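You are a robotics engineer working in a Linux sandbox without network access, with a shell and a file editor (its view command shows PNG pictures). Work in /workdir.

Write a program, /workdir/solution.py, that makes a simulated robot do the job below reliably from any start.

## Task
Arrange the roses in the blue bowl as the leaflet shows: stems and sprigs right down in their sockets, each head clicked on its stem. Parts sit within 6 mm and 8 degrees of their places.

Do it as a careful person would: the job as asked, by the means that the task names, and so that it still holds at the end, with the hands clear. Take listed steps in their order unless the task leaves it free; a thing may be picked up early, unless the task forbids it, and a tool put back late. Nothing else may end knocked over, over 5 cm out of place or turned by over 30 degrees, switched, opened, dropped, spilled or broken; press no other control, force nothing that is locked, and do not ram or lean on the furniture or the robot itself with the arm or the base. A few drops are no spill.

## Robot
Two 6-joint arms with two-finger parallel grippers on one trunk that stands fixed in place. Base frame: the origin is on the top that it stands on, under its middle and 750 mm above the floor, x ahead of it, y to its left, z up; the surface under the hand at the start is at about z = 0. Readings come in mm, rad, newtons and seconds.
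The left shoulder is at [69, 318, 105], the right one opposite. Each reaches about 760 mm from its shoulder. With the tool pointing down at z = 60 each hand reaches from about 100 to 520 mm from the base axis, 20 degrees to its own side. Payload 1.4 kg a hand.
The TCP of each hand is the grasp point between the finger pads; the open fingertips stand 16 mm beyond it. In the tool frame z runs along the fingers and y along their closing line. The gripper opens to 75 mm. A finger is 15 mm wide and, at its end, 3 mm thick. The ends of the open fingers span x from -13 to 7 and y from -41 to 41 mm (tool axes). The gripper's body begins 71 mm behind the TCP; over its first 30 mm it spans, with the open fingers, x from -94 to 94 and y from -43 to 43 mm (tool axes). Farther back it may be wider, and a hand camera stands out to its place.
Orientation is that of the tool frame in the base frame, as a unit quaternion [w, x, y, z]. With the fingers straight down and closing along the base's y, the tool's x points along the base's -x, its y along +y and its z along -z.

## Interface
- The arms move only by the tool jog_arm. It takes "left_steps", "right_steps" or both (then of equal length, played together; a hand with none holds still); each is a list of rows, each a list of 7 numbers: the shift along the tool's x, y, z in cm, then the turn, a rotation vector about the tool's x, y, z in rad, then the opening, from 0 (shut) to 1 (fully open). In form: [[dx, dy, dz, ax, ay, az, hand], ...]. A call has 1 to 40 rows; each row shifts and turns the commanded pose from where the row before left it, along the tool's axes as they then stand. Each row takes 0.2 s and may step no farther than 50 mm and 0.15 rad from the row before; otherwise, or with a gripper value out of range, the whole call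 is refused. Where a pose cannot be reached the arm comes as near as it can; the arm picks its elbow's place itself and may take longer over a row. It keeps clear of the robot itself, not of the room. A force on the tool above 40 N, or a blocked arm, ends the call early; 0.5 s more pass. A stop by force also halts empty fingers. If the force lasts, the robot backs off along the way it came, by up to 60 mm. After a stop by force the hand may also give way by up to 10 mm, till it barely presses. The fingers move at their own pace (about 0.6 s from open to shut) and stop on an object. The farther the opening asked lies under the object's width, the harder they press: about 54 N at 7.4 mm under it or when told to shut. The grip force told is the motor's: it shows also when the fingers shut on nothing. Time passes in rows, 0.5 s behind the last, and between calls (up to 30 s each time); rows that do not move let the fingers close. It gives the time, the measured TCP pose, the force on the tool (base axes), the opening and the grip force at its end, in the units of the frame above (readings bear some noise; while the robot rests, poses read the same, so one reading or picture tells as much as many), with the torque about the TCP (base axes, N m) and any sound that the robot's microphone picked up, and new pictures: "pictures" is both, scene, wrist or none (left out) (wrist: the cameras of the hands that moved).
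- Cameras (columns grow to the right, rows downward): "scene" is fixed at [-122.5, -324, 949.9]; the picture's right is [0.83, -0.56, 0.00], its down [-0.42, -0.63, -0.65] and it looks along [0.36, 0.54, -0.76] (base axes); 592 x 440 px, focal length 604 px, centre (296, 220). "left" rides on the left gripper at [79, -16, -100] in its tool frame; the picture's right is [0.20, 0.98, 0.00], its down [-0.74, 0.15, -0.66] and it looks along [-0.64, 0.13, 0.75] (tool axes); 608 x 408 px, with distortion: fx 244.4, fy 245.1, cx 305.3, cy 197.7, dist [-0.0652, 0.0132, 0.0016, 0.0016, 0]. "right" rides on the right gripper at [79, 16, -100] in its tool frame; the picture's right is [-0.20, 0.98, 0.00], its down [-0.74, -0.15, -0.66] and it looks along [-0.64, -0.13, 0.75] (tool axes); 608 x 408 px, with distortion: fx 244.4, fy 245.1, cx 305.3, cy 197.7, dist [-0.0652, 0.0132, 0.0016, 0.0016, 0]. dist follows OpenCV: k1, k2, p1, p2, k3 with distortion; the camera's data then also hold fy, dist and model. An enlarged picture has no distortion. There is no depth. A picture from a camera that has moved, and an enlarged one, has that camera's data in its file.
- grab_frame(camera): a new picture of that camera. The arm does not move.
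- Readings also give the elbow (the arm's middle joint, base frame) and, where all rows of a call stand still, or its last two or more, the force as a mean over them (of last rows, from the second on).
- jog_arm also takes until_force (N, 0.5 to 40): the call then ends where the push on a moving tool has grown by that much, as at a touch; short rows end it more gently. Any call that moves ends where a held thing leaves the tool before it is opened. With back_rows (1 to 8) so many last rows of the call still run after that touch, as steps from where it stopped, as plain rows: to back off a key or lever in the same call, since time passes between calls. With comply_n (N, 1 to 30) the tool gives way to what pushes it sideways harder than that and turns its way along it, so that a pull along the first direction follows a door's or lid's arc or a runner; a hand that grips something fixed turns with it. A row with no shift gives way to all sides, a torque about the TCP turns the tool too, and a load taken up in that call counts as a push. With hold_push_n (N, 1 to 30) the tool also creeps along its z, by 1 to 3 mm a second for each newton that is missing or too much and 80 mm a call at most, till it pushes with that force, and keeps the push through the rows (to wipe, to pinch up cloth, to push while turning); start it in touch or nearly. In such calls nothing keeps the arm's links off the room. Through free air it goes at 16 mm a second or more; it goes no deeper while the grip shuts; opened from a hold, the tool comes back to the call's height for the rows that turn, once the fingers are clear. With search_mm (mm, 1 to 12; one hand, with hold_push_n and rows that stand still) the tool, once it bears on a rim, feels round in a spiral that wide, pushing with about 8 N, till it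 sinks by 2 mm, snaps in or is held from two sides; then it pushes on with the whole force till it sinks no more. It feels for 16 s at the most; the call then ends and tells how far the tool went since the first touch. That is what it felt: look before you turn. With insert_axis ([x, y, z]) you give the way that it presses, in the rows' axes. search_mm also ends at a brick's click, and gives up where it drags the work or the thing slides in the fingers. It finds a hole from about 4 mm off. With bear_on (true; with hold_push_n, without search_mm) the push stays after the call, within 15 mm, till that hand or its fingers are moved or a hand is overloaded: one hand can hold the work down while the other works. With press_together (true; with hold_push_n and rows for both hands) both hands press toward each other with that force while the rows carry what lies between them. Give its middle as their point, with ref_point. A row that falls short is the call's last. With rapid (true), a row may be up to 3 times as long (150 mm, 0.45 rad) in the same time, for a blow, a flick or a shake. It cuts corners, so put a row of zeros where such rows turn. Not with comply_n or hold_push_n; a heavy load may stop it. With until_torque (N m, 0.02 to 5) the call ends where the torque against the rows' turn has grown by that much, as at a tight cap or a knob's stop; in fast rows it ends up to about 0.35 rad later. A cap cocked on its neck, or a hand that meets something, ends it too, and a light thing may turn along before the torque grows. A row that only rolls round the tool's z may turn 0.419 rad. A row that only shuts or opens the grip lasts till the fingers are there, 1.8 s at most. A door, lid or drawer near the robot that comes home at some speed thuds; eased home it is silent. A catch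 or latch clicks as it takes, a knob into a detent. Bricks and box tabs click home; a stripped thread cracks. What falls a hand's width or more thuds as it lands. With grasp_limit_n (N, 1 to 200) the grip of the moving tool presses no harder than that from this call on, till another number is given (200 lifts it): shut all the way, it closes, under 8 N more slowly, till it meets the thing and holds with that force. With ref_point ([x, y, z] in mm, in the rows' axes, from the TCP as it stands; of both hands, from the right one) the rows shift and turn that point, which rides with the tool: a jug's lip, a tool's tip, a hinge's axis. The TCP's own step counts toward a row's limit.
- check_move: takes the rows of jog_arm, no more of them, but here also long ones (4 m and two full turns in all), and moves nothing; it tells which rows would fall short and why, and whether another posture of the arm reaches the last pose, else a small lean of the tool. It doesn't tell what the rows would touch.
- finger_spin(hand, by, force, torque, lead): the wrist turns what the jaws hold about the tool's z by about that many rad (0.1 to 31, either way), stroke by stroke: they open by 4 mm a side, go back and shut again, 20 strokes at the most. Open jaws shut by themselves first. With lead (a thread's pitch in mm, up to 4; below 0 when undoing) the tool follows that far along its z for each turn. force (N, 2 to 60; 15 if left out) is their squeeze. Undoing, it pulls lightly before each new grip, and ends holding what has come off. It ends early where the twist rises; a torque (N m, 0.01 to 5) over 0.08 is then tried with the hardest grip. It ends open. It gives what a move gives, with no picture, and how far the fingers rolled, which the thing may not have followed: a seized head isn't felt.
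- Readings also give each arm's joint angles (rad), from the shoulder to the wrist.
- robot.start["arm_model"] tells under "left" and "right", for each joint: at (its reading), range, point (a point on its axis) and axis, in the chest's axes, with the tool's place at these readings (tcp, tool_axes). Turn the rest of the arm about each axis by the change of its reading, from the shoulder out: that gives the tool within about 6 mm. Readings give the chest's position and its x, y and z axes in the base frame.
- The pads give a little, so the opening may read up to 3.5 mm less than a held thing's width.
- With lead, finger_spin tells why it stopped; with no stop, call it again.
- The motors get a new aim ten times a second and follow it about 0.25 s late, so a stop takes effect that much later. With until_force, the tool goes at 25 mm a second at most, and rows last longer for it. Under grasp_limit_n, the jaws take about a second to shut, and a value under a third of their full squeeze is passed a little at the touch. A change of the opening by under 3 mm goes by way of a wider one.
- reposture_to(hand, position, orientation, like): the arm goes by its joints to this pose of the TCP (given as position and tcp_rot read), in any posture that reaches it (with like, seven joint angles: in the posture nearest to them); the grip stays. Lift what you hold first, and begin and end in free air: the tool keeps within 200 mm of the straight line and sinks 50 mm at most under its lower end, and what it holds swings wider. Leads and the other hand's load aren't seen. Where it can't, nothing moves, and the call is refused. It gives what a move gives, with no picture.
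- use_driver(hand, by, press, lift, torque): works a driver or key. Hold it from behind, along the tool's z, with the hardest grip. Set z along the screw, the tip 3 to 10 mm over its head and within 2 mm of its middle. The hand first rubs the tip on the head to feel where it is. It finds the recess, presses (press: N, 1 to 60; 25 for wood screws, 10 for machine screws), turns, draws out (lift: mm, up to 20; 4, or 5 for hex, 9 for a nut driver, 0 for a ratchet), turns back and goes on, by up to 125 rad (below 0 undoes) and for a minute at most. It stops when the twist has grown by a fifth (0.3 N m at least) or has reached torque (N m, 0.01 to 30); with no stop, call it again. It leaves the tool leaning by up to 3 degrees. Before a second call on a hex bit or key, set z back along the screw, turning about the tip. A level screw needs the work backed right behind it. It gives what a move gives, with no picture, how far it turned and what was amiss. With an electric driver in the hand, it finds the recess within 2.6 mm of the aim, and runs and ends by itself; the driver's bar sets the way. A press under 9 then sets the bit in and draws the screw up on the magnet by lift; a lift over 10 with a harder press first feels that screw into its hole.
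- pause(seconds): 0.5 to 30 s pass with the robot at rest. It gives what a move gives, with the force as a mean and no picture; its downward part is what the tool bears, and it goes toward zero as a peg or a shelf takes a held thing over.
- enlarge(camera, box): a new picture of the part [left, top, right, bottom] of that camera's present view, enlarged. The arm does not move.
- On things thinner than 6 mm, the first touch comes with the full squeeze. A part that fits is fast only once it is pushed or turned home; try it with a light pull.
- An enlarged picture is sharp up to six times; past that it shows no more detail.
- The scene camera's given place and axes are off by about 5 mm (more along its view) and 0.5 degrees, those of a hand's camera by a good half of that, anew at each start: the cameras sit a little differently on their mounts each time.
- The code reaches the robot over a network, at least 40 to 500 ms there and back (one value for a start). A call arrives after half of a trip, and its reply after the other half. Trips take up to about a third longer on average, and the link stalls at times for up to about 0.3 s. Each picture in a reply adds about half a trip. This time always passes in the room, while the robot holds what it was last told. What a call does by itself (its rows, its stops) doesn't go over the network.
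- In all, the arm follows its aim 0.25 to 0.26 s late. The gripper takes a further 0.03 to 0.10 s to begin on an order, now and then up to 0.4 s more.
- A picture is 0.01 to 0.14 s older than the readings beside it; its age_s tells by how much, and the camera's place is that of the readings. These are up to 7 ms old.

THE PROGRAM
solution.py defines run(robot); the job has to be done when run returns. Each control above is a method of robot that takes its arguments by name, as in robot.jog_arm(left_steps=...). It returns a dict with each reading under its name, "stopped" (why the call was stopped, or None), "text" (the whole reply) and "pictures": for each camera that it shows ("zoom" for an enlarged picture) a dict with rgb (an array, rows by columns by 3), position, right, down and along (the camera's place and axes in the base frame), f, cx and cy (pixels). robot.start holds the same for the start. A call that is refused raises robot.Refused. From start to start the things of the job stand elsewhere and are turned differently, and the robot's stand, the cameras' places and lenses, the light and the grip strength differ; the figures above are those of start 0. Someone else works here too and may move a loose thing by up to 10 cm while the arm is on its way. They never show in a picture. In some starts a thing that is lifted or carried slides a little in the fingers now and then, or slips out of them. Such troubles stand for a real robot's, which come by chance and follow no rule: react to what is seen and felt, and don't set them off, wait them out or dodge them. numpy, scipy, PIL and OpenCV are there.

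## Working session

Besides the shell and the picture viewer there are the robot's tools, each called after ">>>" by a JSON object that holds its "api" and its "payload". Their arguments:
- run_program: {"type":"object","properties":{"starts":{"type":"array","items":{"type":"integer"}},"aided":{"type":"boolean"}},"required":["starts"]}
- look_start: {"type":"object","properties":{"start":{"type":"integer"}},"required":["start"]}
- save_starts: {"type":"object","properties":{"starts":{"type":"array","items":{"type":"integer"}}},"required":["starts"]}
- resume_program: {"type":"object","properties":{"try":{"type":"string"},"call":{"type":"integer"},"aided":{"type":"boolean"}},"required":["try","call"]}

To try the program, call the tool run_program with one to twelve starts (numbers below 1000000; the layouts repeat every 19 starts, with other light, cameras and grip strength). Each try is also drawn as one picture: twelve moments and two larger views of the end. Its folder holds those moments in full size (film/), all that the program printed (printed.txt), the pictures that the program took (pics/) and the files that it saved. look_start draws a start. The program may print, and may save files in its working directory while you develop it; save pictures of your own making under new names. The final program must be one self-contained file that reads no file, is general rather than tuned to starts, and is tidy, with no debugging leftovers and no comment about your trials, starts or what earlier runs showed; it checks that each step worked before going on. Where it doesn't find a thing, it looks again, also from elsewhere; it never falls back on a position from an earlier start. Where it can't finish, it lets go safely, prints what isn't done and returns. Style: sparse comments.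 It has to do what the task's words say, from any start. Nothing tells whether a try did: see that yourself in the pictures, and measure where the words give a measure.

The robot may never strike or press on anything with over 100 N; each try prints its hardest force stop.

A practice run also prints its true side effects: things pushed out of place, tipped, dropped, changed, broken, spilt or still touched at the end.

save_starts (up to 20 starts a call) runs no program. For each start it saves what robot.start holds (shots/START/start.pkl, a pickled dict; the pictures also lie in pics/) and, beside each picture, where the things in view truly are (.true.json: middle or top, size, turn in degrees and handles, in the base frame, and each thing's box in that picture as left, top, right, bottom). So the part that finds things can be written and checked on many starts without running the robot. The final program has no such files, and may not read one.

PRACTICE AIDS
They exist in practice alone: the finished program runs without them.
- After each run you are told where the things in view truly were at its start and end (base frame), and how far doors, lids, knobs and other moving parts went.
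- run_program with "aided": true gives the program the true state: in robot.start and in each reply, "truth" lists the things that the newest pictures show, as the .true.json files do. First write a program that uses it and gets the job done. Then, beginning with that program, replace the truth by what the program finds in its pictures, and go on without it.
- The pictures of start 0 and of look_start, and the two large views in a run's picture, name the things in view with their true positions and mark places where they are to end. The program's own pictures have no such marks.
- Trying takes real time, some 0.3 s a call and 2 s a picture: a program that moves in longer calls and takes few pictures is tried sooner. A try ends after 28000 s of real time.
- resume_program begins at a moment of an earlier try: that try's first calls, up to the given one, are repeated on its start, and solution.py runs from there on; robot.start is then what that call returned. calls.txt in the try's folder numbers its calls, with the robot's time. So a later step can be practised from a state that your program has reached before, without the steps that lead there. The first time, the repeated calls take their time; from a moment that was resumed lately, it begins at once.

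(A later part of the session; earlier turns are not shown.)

>>> {"api": "run_program", "payload": {"starts": [0], "aided": true}}

```text
start 0: the program ran to its end; ended at 1 s after 13 calls; force stops 0; side effects: none; picture: runs/002_start0/film.png
truly, at the start (base frame, mm): rose stem middle [242.0, 361.0, 69.0], turned -90.0 degrees; rose stem middle [294.0, 361.0, 69.0], turned -90.0 degrees; green sprig middle [497.0, 292.0, 68.0], turned -90.0 degrees; rose stem middle [346.0, 361.0, 69.0], turned -90.0 degrees; rose stem middle [398.0, 361.0, 69.0], turned -90.0 degrees; green sprig middle [427.0, 301.0, 68.0], turned -93.0 degrees; rose stem middle [450.0, 361.0, 69.0], turned -90.0 degrees; rose stem middle [502.0, 361.0, 69.0], turned -90.0 degrees; green sprig middle [422.0, 126.0, 68.0], turned -90.0 degrees; red rose head middle [146.0, 67.0, 22.0], turned -57.0 degrees; white rose head middle [330.0, 54.0, 30.0], turned -50.0 degrees; red rose head middle [496.0, 54.0, 30.0], turned -10.0 degrees; white rose head middle [413.0, 54.0, 30.0], turned 30.0 degrees; red rose head middle [496.0, 137.0, 30.0], turned 70.0 degrees; white rose head middle [484.0, 233.0, 30.0], turned 68.0 degrees; red cloth napkin middle [305.0, 558.0, 20.0], its own corners [[343.0, 545.0, 1.0], [339.0, 443.0, 1.0], [367.0, 500.0, 24.0], [301.0, 664.0, 1.0]], 20% lying open
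truly, at the end (base frame, mm): rose stem middle [242.0, 361.0, 69.0], turned -90.0 degrees; rose stem middle [294.0, 361.0, 69.0], turned -90.0 degrees; green sprig middle [497.0, 292.0, 68.0], turned -90.0 degrees; rose stem middle [346.0, 361.0, 69.0], turned -90.0 degrees; rose stem middle [398.0, 361.0, 69.0], turned -90.0 degrees; green sprig middle [427.0, 301.0, 68.0], turned -93.0 degrees; rose stem middle [450.0, 361.0, 69.0], turned -90.0 degrees; rose stem middle [502.0, 361.0, 69.0], turned -90.0 degrees; green sprig middle [422.0, 126.0, 68.0], turned -90.0 degrees; red rose head middle [146.0, 67.0, 22.0], turned -57.0 degrees; white rose head middle [330.0, 54.0, 30.0], turned -50.0 degrees; red rose head middle [496.0, 54.0, 30.0], turned -10.0 degrees; white rose head middle [413.0, 54.0, 30.0], turned 30.0 degrees; red rose head middle [496.0, 137.0, 30.0], turned 70.0 degrees; white rose head middle [484.0, 233.0, 30.0], turned 68.0 degrees; red cloth napkin middle [305.0, 558.0, 20.0], its own corners [[343.0, 545.0, 1.0], [339.0, 443.0, 1.0], [367.0, 500.0, 24.0], [301.0, 664.0, 1.0]], 20% lying open
92.0, 68.0], 'size': [32.0, 32.0, 120.0], 'yaw': -90.0, 'tilt': 2, 'foot_top_z': [8.0, 129.0]}, {'name': 'rose stem', 'centre': [346.0, 361.0, 69.0], 'size': [6.0, 6.0, 122.0], 'yaw': -90.0, 'tilt': 0, 'foot_top_z': [8.0, 130.0]}, {'name': 'rose stem', 'centre': [398.0, 361.0, 69.0], 'size': [6.0, 6.0, 122.0], 'yaw': -90.0, 'tilt': 0, 'foot_top_z': [8.0, 130.0]}, {'name': 'green sprig', 'centre': [427.0, 301.0, 68.0], 'size': [32.0, 32.0, 120.0], 'yaw': -93.0, 'tilt': 0, 'foot_top_z': [8.0, 128.0]}, {'name': 'rose stem', 'centre': [450.0, 361.0, 69.0], 'size': [6.0, 6.0, 122.0], 'yaw': -90.0, 'tilt': 0, 'foot_top_z': [8.0, 130.0]}, {'name': 'rose stem',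 'centre': [502.0, 361.0, 69.0], 'size': [6.0, 6.0, 122.0], 'yaw': -90.0, 'tilt': 0, 'foot_top_z': [8.0, 130.0]}, {'name': 'green sprig', 'centre': [422.0, 126.0, 68.0], 'size': [32.0, 32.0, 120.0], 'yaw': -90.0, 'tilt': 2, 'foot_top_z': [8.0, 129.0]}, {'name': 'red rose head', 'centre': [146.0, 67.0, 22.0], 'size': [49.0, 49.0, 44.0], 'yaw': -57.0, 'tilt': 0, 'foot_top_z': [0.0, 44.0]}, {'name': 'white rose head', 'centre': [330.0, 54.0, 30.0], 'size': [49.0, 49.0, 44.0], 'yaw': -50.0, 'tilt': 0, 'foot_top_z': [8.0, 52.0]}, {'name': 'red rose head', 'centre': [496.0, 54.0, 30.0], 'size': [49.0, 49.0, 44.0], 'yaw': -10.0, 'tilt': 0, 'foot_top_z': [8.0, 52.0]}, {'name': 'white rose head', 'centre': [413.0, 54.0, 30.0], 'size': [49.0, 49.0, 44.0], 'yaw': 30.0, 'tilt': 0, 'foot_top_z': [8.0, 52.0]}, {'name': 'red rose head', 'centre': [496.0, 137.0, 30.0], 'size': [49.0, 49.0, 44.0], 'yaw': 70.0, 'tilt': 0, 'foot_top_z': [8.0, 52.0]}, {'name': 'white rose head', 'centre': [484.0, 233.0, 30.0], 'size': [49.0, 49.0, 44.0], 'yaw': 68.0, 'tilt': 0, 'foot_top_z': [8.0, 52.0]}, {'name': 'red cloth napkin', 'centre': [305.0, 558.0, 20.0], 'corners': [[301.0, 466.0, 15.0], [357.0, 468.0, 2.0], [330.0, 662.0, 1.0], [241.0, 619.0, 10.0]], 'top_z': 63.0, 'own_corners': [[343.0, 545.0, 1.0], [339.0, 443.0, 1.0], [367.0, 500.0, 24.0], [301.0, 664.0, 1.0]], 'lies_open': 0.2}]
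['Refused', '__class__', '__delattr__', '__dict__', '__dir__', '__doc__', '__eq__', '__firstlineno__', '__format__', '__ge__', '__getattr__', '__getattribute__', '__getstate__', '__gt__', '__hash__', '__init__', '__init_subclass__', '__le__', '__lt__', '__module__', '__ne__', '__new__', '__reduce__', '__reduce_ex__', '__repr__', '__setattr__', '__sizeof__', '__static_attributes__', '__str__', '__subclasshook__', '__weakref__', '_answer', '_n', 'start']
```

```bash
cd /workdir; ls -R runs/002_start0; head -c 1500 runs/002_start0/printed.txt; cat runs/002_start0/calls.txt
```

```text
runs/002_start0:
calls.txt
film
film.png
pics
printed.txt
solution.py

runs/002_start0/film:
00_0s.png
01_0s.png
02_0s.png
03_0s.png
04_0s.png
05_0s.png
06_1s.png
07_1s.png
08_1s.png
09_1s.png
10_1s.png
11_1s.png

runs/002_start0/pics:
000_left.json
000_left.png
000_right.json
000_right.png
000_scene.json
000_scene.png
001_zoom.json
001_zoom.png
002_zoom.json
002_zoom.png
003_zoom.json
003_zoom.png
004_zoom.json
004_zoom.png
005_zoom.json
005_zoom.png
006_zoom.json
006_zoom.png
007_zoom.json
007_zoom.png
008_zoom.json
008_zoom.png
009_zoom.json
009_zoom.png
010_zoom.json
010_zoom.png
011_zoom.json
011_zoom.png
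012_zoom.json
012_zoom.png
013_zoom.json
013_zoom.png
1.73 times; it has an f, cx and cy of its own dict_keys(['zoom']) (440, 592, 3) {'position': array([-122.5, -324. ,  949.9]), 'right': array([ 0.8306, -0.5569,  0.    ]), 'down': array([-0.4233, -0.6312, -0.6499]), 'along': array([ 0.3619,  0.5398, -0.76  ]), 'f': 1043.0, 'cx': 81.3, 'cy': 336.5, 'age_s': 0.121}
4.89 times; it has an f, cx and cy of its own dict_keys(['zoom']) (440, 592, 3) {'position': array([-122.5, -324. ,  949.9]), 'right': array([ 0.8306, -0.5569,  0.    ]), 'down': array([-0.4233, -0.6312, -0.6499]), 'along': array([ 0.3619,  0.5398, -0.76  ]), 'f': 2955.1, 'cx': -359.1, 'cy': 880.0, 'age_s': 0.122}
4.89 times; it has an f, cx and cy of its own dict_keys(['zoom']) (440, 592, 3) {'position': array([-122.5, -324. ,  949.9]), 'right': array([ 0.8306, -0.5569,  0.    ]), 'down': array([-0.4233, -0.6312, -0.6499]), 'along': array([ 0.3619,  0.5398, -0.76  ]), 'f': 2955.1, 'cx': -530.2, 'cy': 782.2, 'age_s': 0.102}
4.89 times; it has an f, cx and cy of its own dict_keys(['zoom']) (440, 592, 3) {'position': array([-122.5, -324. ,  949.9]), 'right': array([ 0.8306, -0.5569,  0.    ]), 'down': array([-0.4233, -0.6312, -0.6499]), 'along': array([ 0.3619,  0.5398, -0.76  ]), 'f': 2955.1, 'cx': -725.8, 'cy': 660.0, 'age_s': 0.105}
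4.89 times; it has an f, cx and cy of its own dict_keys(['zoom']) (440, 592, 3) {'position': array([-122.5, -324. ,  949.9]), 'right': array([ 0.8306, -0.5569,  0.    ]), 'down': array([-0.4233, -0.6312, -0.6499]), 'along': array([ 0.36191 0.1 s enlarge
2 0.2 s enlarge
3 0.2 s enlarge
4 0.3 s enlarge
5 0.4 s enlarge
6 0.5 s enlarge
7 0.6 s enlarge
8 0.7 s enlarge
9 0.8 s enlarge
10 0.8 s enlarge
11 0.9 s enlarge
12 1.0 s enlarge
13 1.1 s enlarge
```

View /workdir/runs/002_start0/film.png

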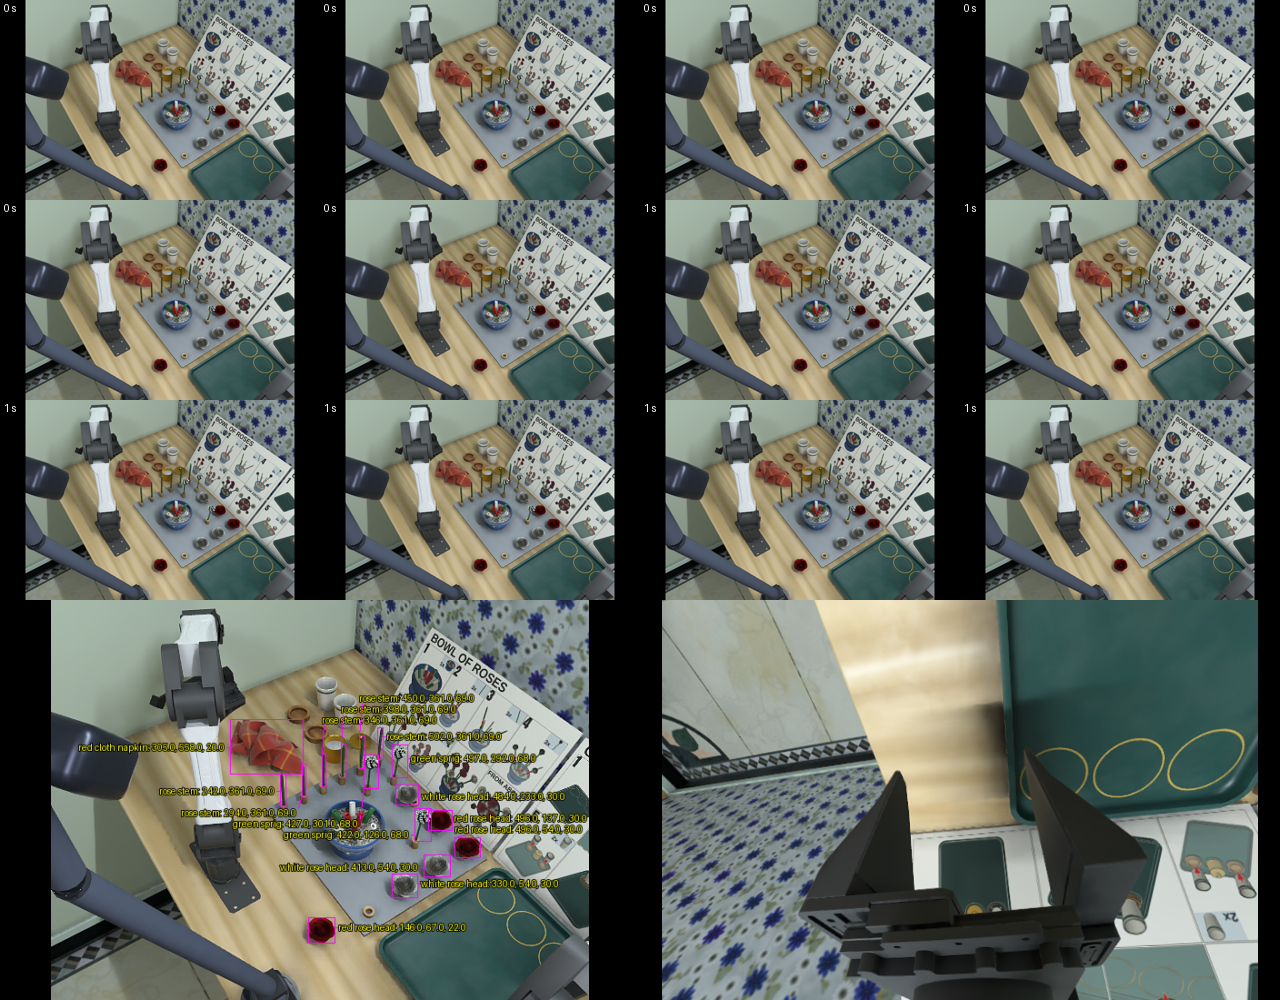

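```bash
cd /workdir; mkdir -p tools; cat > tools/mont.py <<'EOF'
import sys,cv2,numpy as np,os
out=sys.argv[1]; n=int(sys.argv[2]); fs=sys.argv[3:]
ims=[cv2.imread(f) for f in fs]
H=max(i.shape[0] for i in ims); W=max(i.shape[1] for i in ims)
r=[]
for f,i in zip(fs,ims):
    c=np.zeros((H,W,3),np.uint8); c[:i.shape[0],:i.shape[1]]=i
    cv2.putText(c,os.path.basename(f),(5,15),0,.5,(0,255,255),1); r.append(c)
while len(r)%n: r.append(r[0]*0)
cv2.imwrite(out,np.vstack([np.hstack(r[i:i+n]) for i in range(0,len(r),n)]))
EOF
python3 tools/mont.py /tmp/a.png 3 runs/002_start0/pics/00[1-9]_zoom.png; python3 tools/mont.py /tmp/b.png 2 runs/002_start0/pics/01*_zoom.png
```

```text
(no output)
```

View /tmp/a.png

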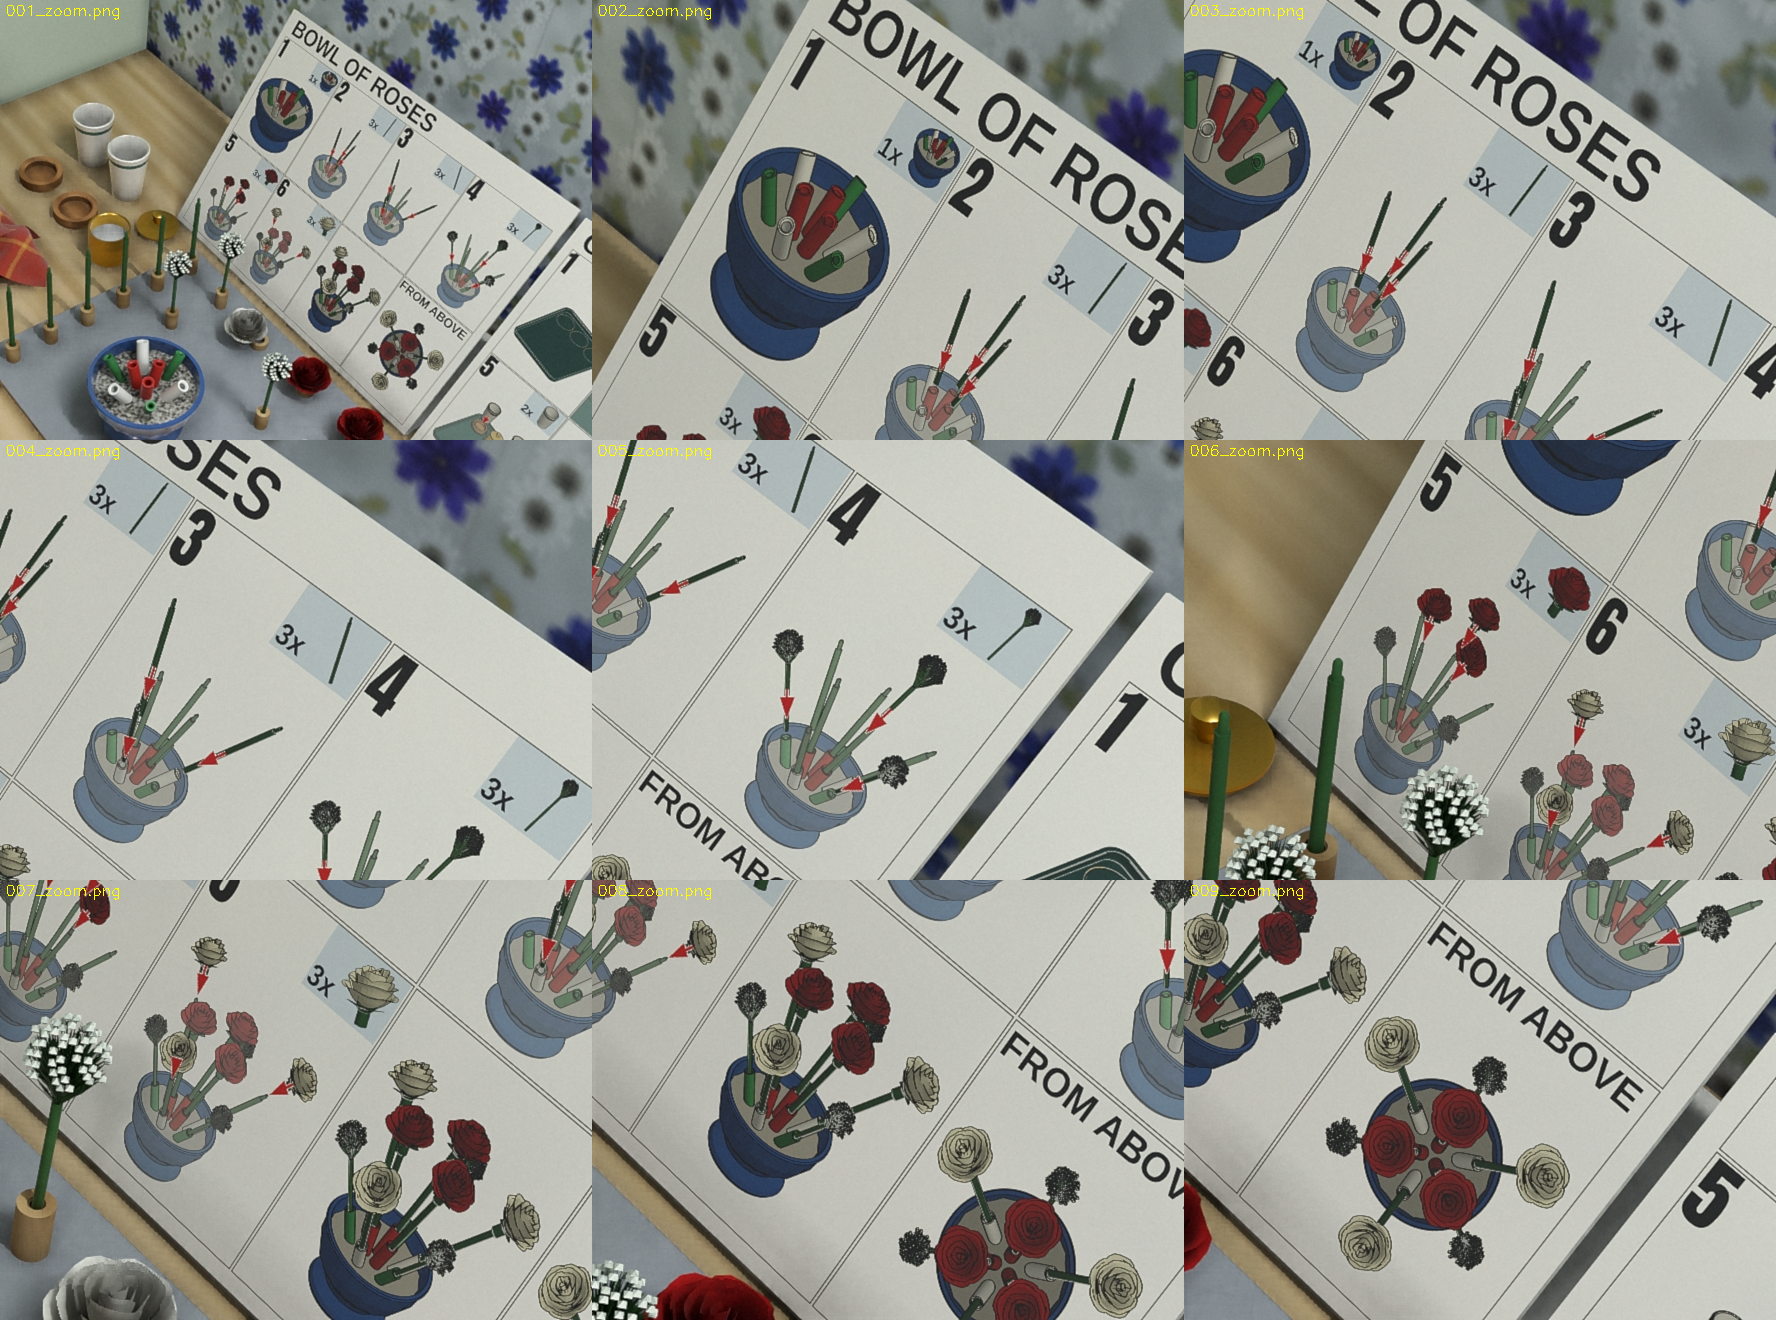

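View /tmp/b.png

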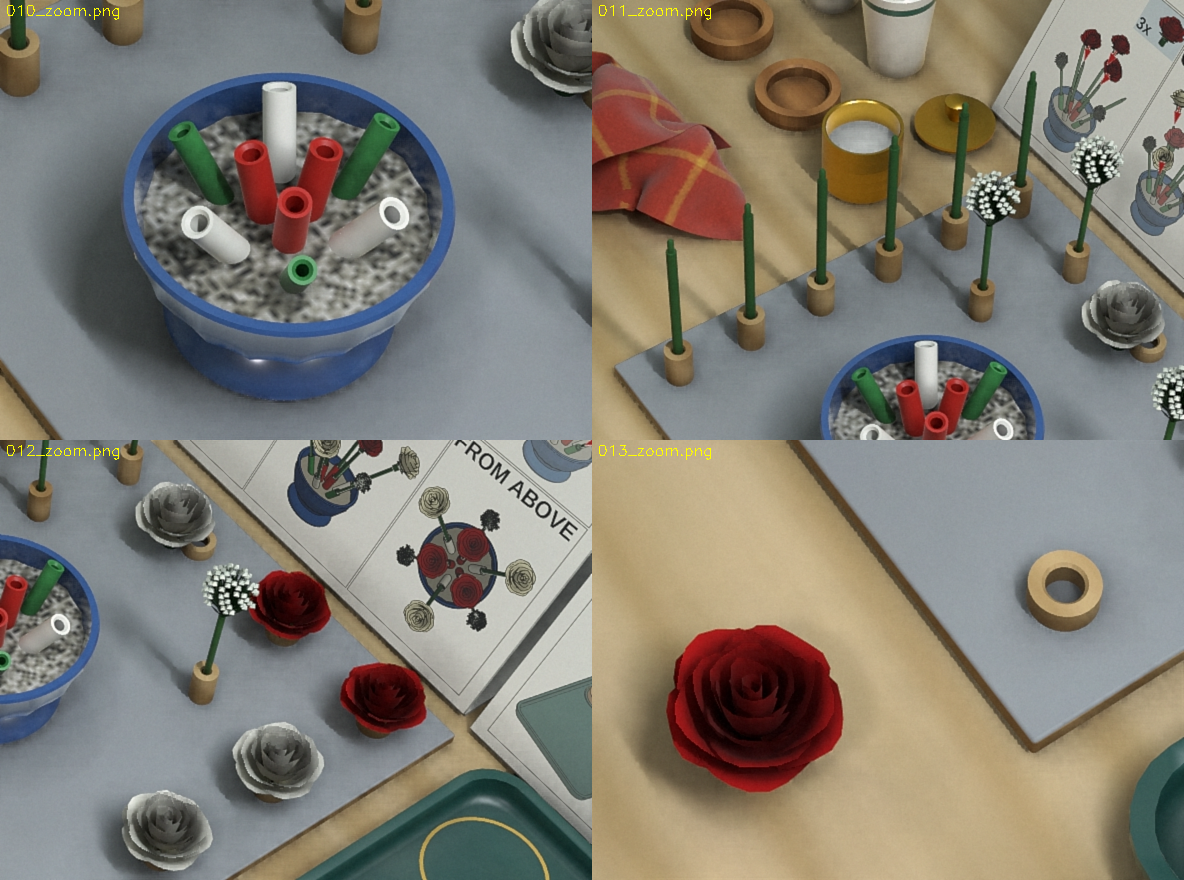

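```bash
cd /workdir; cat > kin.py <<'EOF'
import numpy as np, cv2
from scipy.spatial.transform import Rotation as Rot
A=np.array
def rv(v): return cv2.Rodrigues(np.asarray(v,float))[0]
def logr(R): return Rot.from_matrix(R).as_rotvec()
def unit(v): v=np.asarray(v,float); return v/np.linalg.norm(v)
def T(R=np.eye(3),p=(0,0,0)):
    M=np.eye(4); M[:3,:3]=R; M[:3,3]=p; return M
def inv(M): return T(M[:3,:3].T,-M[:3,:3].T@M[:3,3])
def pose(r,h):
    q=r[h+'_tcp_rot']; return T(Rot.from_quat([q[1],q[2],q[3],q[0]]).as_matrix(),r[h+'_position'])
K=[0,1,3,4,5,6]
class Kin:
    def __init__(s,start,h):
        m=start['arm_model'][h]; c=A([0,0,105.])
        s.at=A(m['at'])[K]; s.lim=A(m['range'])[K]; s.pt=A(m['point'])[K]+c
        s.ax=A([unit(a) for a in A(m['axis'])[K]])
        s.T0=T(Rot.from_matrix(A(m['tool_axes']).T).as_matrix(),A(m['tcp'])+c)
    def chain(s,q):
        M=np.eye(4); P=[];X=[]
        for i in range(6):
            P.append(M[:3,:3]@s.pt[i]+M[:3,3]); X.append(M[:3,:3]@s.ax[i])
            R=rv(s.ax[i]*(q[i]-s.at[i])); M=M@T(R,s.pt[i]-R@s.pt[i])
        return M@s.T0,A(P),A(X)
    def fk(s,q): return s.chain(q)[0]
    def jac(s,q):
        M,P,X=s.chain(q); return M,np.vstack([np.cross(X,M[:3,3]-P).T,X.T])
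    def ik(s,G,q,margin=0.0,it=40):
        q=A(q,float)
        for _ in range(it):
            M,J=s.jac(q); e=np.r_[G[:3,3]-M[:3,3],200*logr(G[:3,:3]@M[:3,:3].T)]; J[3:]*=200
            if np.abs(e).max()<1e-3: break
            d=np.linalg.solve(J.T@J+4*np.eye(6),J.T@e); d*=min(1,.4/np.abs(d).max())
            q=np.clip(q+d,s.lim[:,0]+margin,s.lim[:,1]-margin)
        return q,np.linalg.norm(e)
def Rtool(z,x):
    z=unit(z); x=unit(A(x,float)-z*(z@A(x,float))); return np.c_[x,np.cross(z,x),z]
EOF
python3 - <<'EOF'
import pickle,numpy as np
from kin import *
np.set_printoptions(precision=3,suppress=True)
d=pickle.load(open('shots/0/start.pkl','rb'))
for h in ('left','right'):
    k=Kin(d,h); print(k.fk(k.at)); print(pose(d,h))
    print(k.chain(A([0,0,np.pi/2,0,np.pi/2,0])))
k=Kin(d,'left')
for i in range(1,6):
    e=pickle.load(open(f'shots/{i}/start.pkl','rb')); k2=Kin(e,'left'); print(k.fk(k2.at)[:3,3]-k2.T0[:3,3])
p=d['pictures']['scene']
def bp(u,v,z):
    r=p['along']+p['right']*(u-p['cx'])/p['f']+p['down']*(v-p['cy'])/p['f']; return p['position']+r*(z-p['position'][2])/r[2]
print(bp(334,251,75),bp(334,251,65),bp(348,342,18),bp(345,369,8),bp(235,230,8),bp(485,281,8),bp(487,277,0),bp(335,53,0),bp(240,425,30))
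EOF
```

```text
[[ -1.     -0.006   0.01  188.8  ]
 [ -0.006   1.      0.014 626.5  ]
 [ -0.01    0.014  -1.    106.8  ]
 [  0.      0.      0.      1.   ]]
[[ -1.     -0.006   0.01  188.8  ]
 [ -0.006   1.      0.014 626.5  ]
 [ -0.01    0.014  -1.    107.   ]
 [  0.      0.      0.      1.   ]]
(array([[ -0.   ,  -0.   ,   1.   , 565.26 ],
       [  0.   ,   1.   ,   0.   , 299.925],
       [ -1.   ,   0.   ,  -0.   , 384.981],
       [  0.   ,   0.   ,   0.   ,   1.   ]]), array([[ 60.   , 300.   ,  64.1  ],
       [ 80.041, 299.94 , 105.   ],
       [ 79.969, 299.985, 369.053],
       [324.98 , 300.01 , 428.996],
       [398.959, 299.993, 468.456],
       [434.296, 299.964, 429.027]]), array([[ 0.,  0., -1.],
       [-0.,  1.,  0.],
       [-0.,  1.,  0.],
       [-0.,  1.,  0.],
       [ 0., -0.,  1.],
       [-1.,  0.,  0.]]))
[[  -1.       0.002   -0.024  400.2  ]
 [   0.002    1.       0.005 -296.7  ]
 [   0.024    0.005   -1.     116.9  ]
 [   0.       0.       0.       1.   ]]
[[  -1.       0.002   -0.024  400.3  ]
 [   0.002    1.       0.006 -296.7  ]
 [   0.024    0.006   -1.     116.9  ]
 [   0.       0.       0.       1.   ]]
(array([[  -0.   ,    0.   ,    1.   ,  565.259],
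       [  -0.   ,    1.   ,   -0.   , -300.071],
       [  -1.   ,   -0.   ,   -0.   ,  385.001],
       [   0.   ,    0.   ,    0.   ,    1.   ]]), array([[  60.   , -300.   ,   64.1  ],
       [  80.   , -300.022,  105.   ],
       [  80.026, -299.931,  369.081],
       [ 325.043, -299.969,  429.007],
       [ 399.027, -300.003,  468.475],
       [ 434.274, -300.062,  429.001]]), array([[ 0.,  0.,  1.],
       [ 0.,  1.,  0.],
       [ 0.,  1.,  0.],
       [ 0.,  1., -0.],
       [-0., -0., -1.],
       [ 1., -0., -0.]]))
[-0.076 -0.062 -0.044]
[-0.011 -0.124  0.032]
[-0.018 -0.057 -0.003]
[-0.049 -0.12  -0.041]
[-0.029 -0.042 -0.032]
[310.256 196.983  75.   ] [315.202 202.937  65.   ] [241.312  57.129  18.   ] [210.04   23.033   8.   ] [208.758 391.588   8.   ] [537.968  20.487   8.   ] [553.485  27.932   0.   ] [748.893 786.023   0.   ] [10.139 30.014 30.   ]
```

```bash
cd /workdir; cat > dev.py <<'EOF'
import numpy as np, pickle, os
from kin import *
np.set_printoptions(precision=3,suppress=True,linewidth=170)
class Arm:
    def __init__(s,robot,h,log):
        s.r=robot; s.h=h; s.k=Kin(robot.start,h); s.log=log
        s.last=robot.start; s.cmd=pose(robot.start,h); s.open=robot.start[h+'_gripper_width']/75
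    @property
    def q(s): return A(s.last[s.h+'_joint angles'])[K]
    @property
    def T(s): return pose(s.last,s.h)
    def rows(s,poses,**kw):
        rows=[]; c=s.cmd
        for P in poses:
            D=inv(c)@P; rows.append([*map(float,D[:3,3]/10),*map(float,logr(D[:3,:3])),float(min(1,s.open))]); c=P
        r=s.r.jog_arm(**{s.h+'_steps':rows},**kw); s.cmd=c; s.last=r; s.log.append(('jog',s.h,c,r)); return r
    def lin(s,G,step=30,rot=.12,n=None,**kw):
        c=s.cmd; w=logr(c[:3,:3].T@G[:3,:3]); d=G[:3,3]-c[:3,3]
        n=n or int(max(1,np.ceil(np.linalg.norm(d)/step),np.ceil(np.linalg.norm(w)/rot)))
        return s.rows([T(c[:3,:3]@rv(w*i/n),c[:3,3]+d*i/n) for i in range(1,n+1)],**kw)
    def err(s):
        M=s.T; return np.r_[M[:3,3]-s.cmd[:3,3],np.degrees(logr(M[:3,:3]@s.cmd[:3,:3].T))]
EOF
cat > solution.py <<'EOF'
import sys,os,time
sys.path.insert(0,'/workdir')
from dev import *
def run(robot):
    print(os.getcwd())
    log=[]; L=Arm(robot,'left',log)
    print(robot.check_move(left_steps=[[0,0,0,0,0,0,1]]))
    def go(p,z=(0,0,-1),x=(-1,0,0),**kw):
        t=time.time(); r=L.lin(T(Rtool(z,x),p),**kw); print(p,L.err(),L.q,r['left_wrist_force'],r['stopped'],r['clock'],round(time.time()-t,2)); return r
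    go((189,626,220),z=(.1,.2,-1))
    r=go((290,200,220),z=(.25,0,-1),pictures='both'); print(r['text'])
    for i in range(3):
        L.lin(L.cmd); print(L.err())
    for ax in range(3):
        for sg in (1,1,1,1,1,1,-1,-1,-1,-1,-1,-1):
            G=L.cmd.copy(); G[ax,3]+=sg; t=time.time(); r=L.lin(G); print(ax,sg,L.T[:3,3],L.err(),L.q,round(time.time()-t,2))
    t=time.time(); log.append(('z',robot.enlarge(camera='left',box=[200,0,400,134]))); print(time.time()-t)
    go((260,200,190),z=(.0,0,-1),pictures='both')
    go((230,200,170),z=(.0,0,-1),pictures='both')
    pickle.dump(log,open('log.pkl','wb'))
EOF
```

```text
(no output)
```

>>> {"api": "run_program", "payload": {"starts": [0]}}

```text
start 0: the program ran to its end; ended at 37 s after 45 calls; force stops 0; side effects: none; picture: runs/003_start0/film.png
truly, at the start (base frame, mm): rose stem middle [242.0, 361.0, 69.0], turned -90.0 degrees; rose stem middle [294.0, 361.0, 69.0], turned -90.0 degrees; green sprig middle [497.0, 292.0, 68.0], turned -90.0 degrees; rose stem middle [346.0, 361.0, 69.0], turned -90.0 degrees; rose stem middle [398.0, 361.0, 69.0], turned -90.0 degrees; green sprig middle [427.0, 301.0, 68.0], turned -93.0 degrees; rose stem middle [450.0, 361.0, 69.0], turned -90.0 degrees; rose stem middle [502.0, 361.0, 69.0], turned -90.0 degrees; green sprig middle [422.0, 126.0, 68.0], turned -90.0 degrees; red rose head middle [146.0, 67.0, 22.0], turned -57.0 degrees; white rose head middle [330.0, 54.0, 30.0], turned -50.0 degrees; red rose head middle [496.0, 54.0, 30.0], turned -10.0 degrees; white rose head middle [413.0, 54.0, 30.0], turned 30.0 degrees; red rose head middle [496.0, 137.0, 30.0], turned 70.0 degrees; white rose head middle [484.0, 233.0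, 30.0], turned 68.0 degrees; red cloth napkin middle [305.0, 558.0, 20.0], its own corners [[343.0, 545.0, 1.0], [339.0, 443.0, 1.0], [367.0, 500.0, 24.0], [301.0, 664.0, 1.0]], 20% lying open
truly, at the end (base frame, mm): rose stem middle [242.0, 361.0, 69.0], turned -90.0 degrees; rose stem middle [294.0, 361.0, 69.0], turned -90.0 degrees; green sprig middle [497.0, 292.0, 68.0], turned -90.0 degrees; rose stem middle [346.0, 361.0, 69.0], turned -90.0 degrees; rose stem middle [398.0, 361.0, 69.0], turned -90.0 degrees; green sprig middle [427.0, 301.0, 68.0], turned -93.0 degrees; rose stem middle [502.0, 361.0, 69.0], turned -90.0 degrees; green sprig middle [422.0, 126.0, 68.0], turned -90.0 degrees; red rose head middle [146.0, 67.0, 22.0], turned -57.0 degrees; white rose head middle [330.0, 54.0, 30.0], turned -50.0 degrees; red rose head middle [496.0, 54.0, 30.0], turned -10.0 degrees; white rose head middle [413.0, 54.0, 30.0], turned 30.0 degrees; red rose head middle [496.0, 137.0, 30.0], turned 70.0 degrees; white rose head middle [484.0, 233.0, 30.0], turned 68.0 degrees; blue rose bowl middle [317.0, 206.0, 53.0], turned -90.0 degrees; green tea tray middle [372.0, -134.0, 10.0], turned -90.0 degrees
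 220. ] [1.1   0.    0.    0.1   0.141 0.128] [ 0.384 -0.068  1.491  1.494  1.663  0.375] 0.66
1 -1 [290.9 205.6 219.7] [ 0.9    0.6   -0.3    0.114  0.141  0.014] [ 0.386 -0.068  1.491  1.494  1.663  0.375] 1.27
1 -1 [290.7 205.3 219.8] [ 0.7    1.3   -0.2    0.128  0.141 -0.1  ] [ 0.387 -0.068  1.491  1.494  1.663  0.375] 0.69
1 -1 [290.7 204.8 220. ] [ 0.7    1.8    0.     0.128  0.141 -0.1  ] [ 0.389 -0.068  1.489  1.494  1.663  0.377] 0.69
1 -1 [289.7 202.5 220.2] [-0.3    0.5    0.2    0.014  0.141 -0.114] [ 0.398 -0.068  1.489  1.494  1.663  0.384] 0.6
1 -1 [289.5 202.1 220.2] [-0.5    1.1    0.2    0.014  0.141 -0.114] [ 0.398 -0.068  1.489  1.494  1.663  0.386] 0.63
1 -1 [289.4 201.1 220.1] [-0.6    1.1    0.1   -0.1    0.028 -0.128] [ 0.403 -0.068  1.489  1.494  1.663  0.389] 0.69
2 1 [289.4 201.2 220.1] [-0.6    1.2   -0.9   -0.1    0.141 -0.128] [ 0.401 -0.068  1.489  1.494  1.663  0.389] 0.6
2 1 [289.7 200.8 221. ] [-0.3    0.8   -1.    -0.1    0.028 -0.128] [ 0.403 -0.066  1.484  1.497  1.663  0.391] 1.33
2 1 [289.4 201.3 222.8] [-0.6    1.3   -0.2   -0.228 -0.1   -0.028] [ 0.401 -0.066  1.475  1.504  1.663  0.389] 0.74
2 1 [290.1 201.  223.7] [ 0.1    1.    -0.3   -0.114 -0.1   -0.014] [ 0.401 -0.061  1.468  1.508  1.663  0.389] 0.62
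2 1 [289.8 200.6 224.2] [-0.2    0.6   -0.8   -0.214 -0.1   -0.142] [ 0.403 -0.061  1.464  1.51   1.663  0.391] 0.7
2 1 [289.2 200.1 225.2] [-0.8    0.1   -0.8   -0.214 -0.1   -0.142] [ 0.405 -0.061  1.461  1.513  1.663  0.393] 0.59
2 -1 [289.2 200.1 225.2] [-0.8    0.1    0.2   -0.214 -0.1   -0.142] [ 0.405 -0.061  1.461  1.513  1.663  0.393] 0.65
2 -1 [289.3 200.2 225.2] [-0.7    0.2    1.2   -0.214 -0.1   -0.142] [ 0.405 -0.061  1.463  1.513  1.663  0.393] 0.62
2 -1 [288.9 200.3 223.7] [-1.1    0.3    0.7   -0.1    0.028 -0.128] [ 0.407 -0.063  1.468  1.51   1.663  0.393] 1.15
2 -1 [289.5 200.1 222.7] [-0.5    0.1    0.7   -0.1    0.141 -0.128] [ 0.405 -0.061  1.471  1.506  1.663  0.393] 0.67
2 -1 [289.9 199.9 221.5] [-0.1   -0.1    0.5   -0.1    0.141 -0.128] [ 0.405 -0.061  1.477  1.503  1.663  0.393] 0.64
2 -1 [289.2 200.2 219.4] [-0.8    0.2   -0.6    0.014  0.369 -0.114] [ 0.405 -0.061  1.485  1.497  1.663  0.393] 0.71
1.0702214241027832
(260, 200, 190) [16.5    0.1   15.2   -0.115 -7.796 -0.   ] [ 0.396 -0.04   1.527  1.529  1.621  0.393] [0.0, 0.4, 0.1] None 35.5 2.14
(230, 200, 170) [19.2    0.8   10.5   -0.115 -7.11  -0.229] [ 0.436 -0.15   1.726  1.452  1.621  0.429] [2.8, -1.0, 3.4] None 36.5 2.03
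```

```bash
cd /workdir; cut -c1-400 runs/003_start0/printed.txt; ls runs/003_start0 runs/003_start0/pics; python3 tools/mont.py /tmp/a.png 3 runs/003_start0/pics/0[0-9][1-9]*.png
```

```text
/workdir/runs/003_start0
{'stopped': None, 'text': 'every row is in reach', 'every row is in reach': '', 'pictures': {}}
(189, 626, 220) [-0.4   -0.5   -4.6   -0.4    0.166  0.206] [-1.08   0.239  1.194  1.496  1.576 -1.087] [0.7, -1.0, -3.3] None 1.6 1.35
(290, 200, 220) [-1.5    0.5   -0.8    0.142  0.255 -0.213] [ 0.407 -0.068  1.494  1.494  1.665  0.391] [-2.4, 3.7, -3.5] None 5.2 4.29
clock: 5.2
left_position: [288.5, 200.5, 219.2]
left_tcp_rot: [0.12, 0.002, 0.993, 0.001]
left_wrist_force: [-2.4, 3.7, -3.5]
left_ft_torque: [-0.08, 0.03, -0.09]
left_gripper_width: 74.9
left_grasp_force: 0.0
left_joint angles: [0.407, -0.068, 0.0, 1.494, 1.494, 1.665, 0.391]
left_elbow: [62.0, 299.0, 368.0]
right_position: [400.4, -296.7, 116.8]
right_tcp_rot: [-0.011, 0.001, 1.0, 0.003]
right_wrist_force: [0.3, 0.2, 0.2]
right_ft_torque: [-0.02, -0.02, 0.02]
right_gripper_width: 74.9
right_grasp_force: 0.1
right_joint angles: [0.005, 0.464, 0.0, 1.288, 1.412, 1.566, 0.009]
right_elbow: [198.2, -299.2, 341.0]
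left joints allow a turn about the tool's z of: [2.618, -1.745]
chest position: [-0.1, 0.0, 104.9]
chest axes: [[1.0, 0.0, 0.0], [0.0, 1.0, 0.0], [0.0, 0.0, 1.0]]
[-1.     0.5    0.    -0.086  0.028 -0.241]
[-1.     0.5    0.    -0.086  0.028 -0.241]
[-1.     0.5    0.    -0.086  0.028 -0.241]
0 1 [289.5 200.4 219.5] [-1.5    0.4   -0.5    0.028  0.141 -0.227] [ 0.405 -0.065  1.489  1.494  1.665  0.391] 0.66
0 1 [289.6 200.4 219.5] [-2.4    0.4   -0.5    0.014  0.141 -0.114] [ 0.403 -0.065  1.489  1.494  1.665  0.391] 0.58
0 1 [290.9 200.3 219.1] [-2.1    0.3   -0.9    0.014  0.255 -0.114] [ 0.403 -0.059  1.485  1.494  1.665  0.391] 0.72
0 1 [292.1 199.9 220. ] [-1.9   -0.1    0.     0.014  0.141 -0.114] [ 0.403 -0.056  1.478  1.494  1.665  0.391] 0.77
0 1 [292.1 199.9 220. ] [-2.9   -0.1    0.     0.014  0.141 -0.114] [ 0.403 -0.056  1.478  1.494  1.665  0.391] 1.3
0 1 [294.3 199.6 220. ] [-1.7   -0.4    0.    -0.114  0.255 -0.014] [ 0.4   -0.047  1.47   1.494  1.662  0.389] 0.69
0 -1 [294.4 200.1 220. ] [-0.6    0.1    0.     0.     0.141 -0.   ] [ 0.398 -0.047  1.471  1.494  1.663  0.389] 0.64
0 -1 [294.4 200.1 220. ] [ 0.4    0.1    0.     0.     0.141 -0.   ] [ 0.398 -0.047  1.471  1.494  1.663  0.387] 0.6
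0 -1 [294.1 200.4 219.9] [ 1.1    0.4   -0.1    0.     0.141 -0.   ] [ 0.398 -0.049  1.471  1.494  1.663  0.387] 0.63
0 -1 [293.2 200.2 219.4] [ 1.2    0.2   -0.6    0.     0.255 -0.   ] [ 0.4   -0.052  1.477  1.494  1.663  0.387] 0.73
0 -1 [293.2 200.2 219.4] [ 2.2    0.2   -0.6    0.     0.255 -0.   ] [ 0.4   -0.052  1.477  1.494  1.663  0.387] 0.74
0 -1 [291.5 200.2 219.3] [ 1.5    0.2   -0.7    0.014  0.255 -0.114] [ 0.401 -0.058  1.482  1.494  1.665  0.389] 1.28
1 1 [291.  201.1 219.6] [ 1.     0.1   -0.4   -0.114  0.141 -0.014] [ 0.4   -0.061  1.484  1.494  1.663  0.389] 0.69
1 1 [290.8 202.1 219.5] [ 0.8    0.1   -0.5    0.     0.255 -0.   ] [ 0.396 -0.063  1.487  1.494  1.663  0.386] 0.58
1 1 [290.9 202.5 219.5] [ 0.9   -0.5   -0.5   -0.014  0.255  0.114] [ 0.394 -0.061  1.487  1.494  1.663  0.386] 0.62
1 1 [291.2 203.6 219.9] [ 1.2   -0.4   -0.1   -0.014  0.141  0.114] [ 0.391 -0.065  1.487  1.494  1.663  0.382] 0.76
1 1 [290.8 204.8 219.5] [ 0.8   -0.2   -0.5    0.1    0.255  0.128] [ 0.387 -0.066  1.491  1.494  1.663  0.379] 0.63
1 1 [291.1 206.  220. ] [1.1   0.    0.    0.1   0.141 0.128] [ 0.384 -0.068  1.491  1.494  1.663  0.375] 0.66
1 -1 [290.9 205.6 219.7] [ 0.9    0.6   -0.3    0.114  0.141  0.014] [ 0.386 -0.068  1.491  1.494  1.663  0.375] 1.27
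1 -1 [290.7 205.3 219.8] [ 0.7    1.3   -0.2    0.128  0.141 -0.1  ] [ 0.387 -0.068  1.491  1.494  1.663  0.375] 0.69
1 -1 [290.7 204.8 220. ] [ 0.7    1.8    0.     0.128  0.141 -0.1  ] [ 0.389 -0.068  1.489  1.494  1.663  0.377] 0.69
1 -1 [289.7 202.5 220.2] [-0.3    0.5    0.2    0.014  0.141 -0.114] [ 0.398 -0.068  1.489  1.494  1.663  0.384] 0.6
1 -1 [289.5 202.1 220.2] [-0.5    1.1    0.2    0.014  0.141 -0.114] [ 0.398 -0.068  1.489  1.494  1.663  0.386] 0.63
1 -1 [289.4 201.1 220.1] [-0.6    1.1    0.1   -0.1    0.028 -0.128] [ 0.403 -0.068  1.489  1.494  1.663  0.389] 0.69
2 1 [289.4 201.2 220.1] [-0.6    1.2   -0.9   -0.1    0.141 -0.128] [ 0.401 -0.068  1.489  1.494  1.663  0.389] 0.6
2 1 [289.7 200.8 221. ] [-0.3    0.8   -1.    -0.1    0.028 -0.128] [ 0.403 -0.066  1.484  1.497  1.663  0.391] 1.33
2 1 [289.4 201.3 222.8] [-0.6    1.3   -0.2   -0.228 -0.1   -0.028] [ 0.401 -0.066  1.475  1.504  1.663  0.389] 0.74
2 1 [290.1 201.  223.7] [ 0.1    1.    -0.3   -0.114 -0.1   -0.014] [ 0.401 -0.061  1.468  1.508  1.663  0.389] 0.62
2 1 [289.8 200.6 224.2] [-0.2    0.6   -0.8   -0.214 -0.1   -0.142] [ 0.403 -0.061  1.464  1.51   1.663  0.391] 0.7
2 1 [289.2 200.1 225.2] [-0.8    0.1   -0.8   -0.214 -0.1   -0.142] [ 0.405 -0.061  1.461  1.513  1.663  0.393] 0.59
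2 -1 [289.2 200.1 225.2] [-0.8    0.1    0.2   -0.214 -0.1   -0.142] [ 0.405 -0.061  1.461  1.513  1.663  0.393] 0.65
2 -1 [289.3 200.2 225.2] [-0.7    0.2    1.2   -0.214 -0.1   -0.142] [ 0.405 -0.061  1.463  1.513  1.663  0.393] 0.62
2 -1 [288.9 200.3 223.7] [-1.1    0.3    0.7   -0.1    0.028 -0.128] [ 0.407 -0.063  1.468  1.51   1.663  0.393] 1.15
2 -1 [289.5 200.1 222.7] [-0.5    0.1    0.7   -0.1    0.141 -0.128] [ 0.405 -0.061  1.471  1.506  1.663  0.393] 0.67
2 -1 [289.9 199.9 221.5] [-0.1   -0.1    0.5   -0.1    0.141 -0.128] [ 0.405 -0.061  1.477  1.503  1.663  0.393] 0.64
2 -1 [289.2 200.2 219.4] [-0.8    0.2   -0.6    0.014  0.369 -0.114] [ 0.405 -0.061  1.485  1.497  1.663  0.393] 0.71
1.0702214241027832
(260, 200, 190) [16.5    0.1   15.2   -0.115 -7.796 -0.   ] [ 0.396 -0.04   1.527  1.529  1.621  0.393] [0.0, 0.4, 0.1] None 35.5 2.14
(230, 200, 170) [19.2    0.8   10.5   -0.115 -7.11  -0.229] [ 0.436 -0.15   1.726  1.452  1.621  0.429] [2.8, -1.0, 3.4] None 36.5 2.03
runs/003_start0:
calls.txt
film
film.png
log.pkl
pics
printed.txt
solution.py

runs/003_start0/pics:
000_left.json
000_left.png
000_right.json
000_right.png
000_scene.json
000_scene.png
003_left.json
003_left.png
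003_scene.json
003_scene.png
048_zoom.json
048_zoom.png
049_left.json
049_left.png
049_scene.json
049_scene.png
050_left.json
050_left.png
050_scene.json
050_scene.png
```

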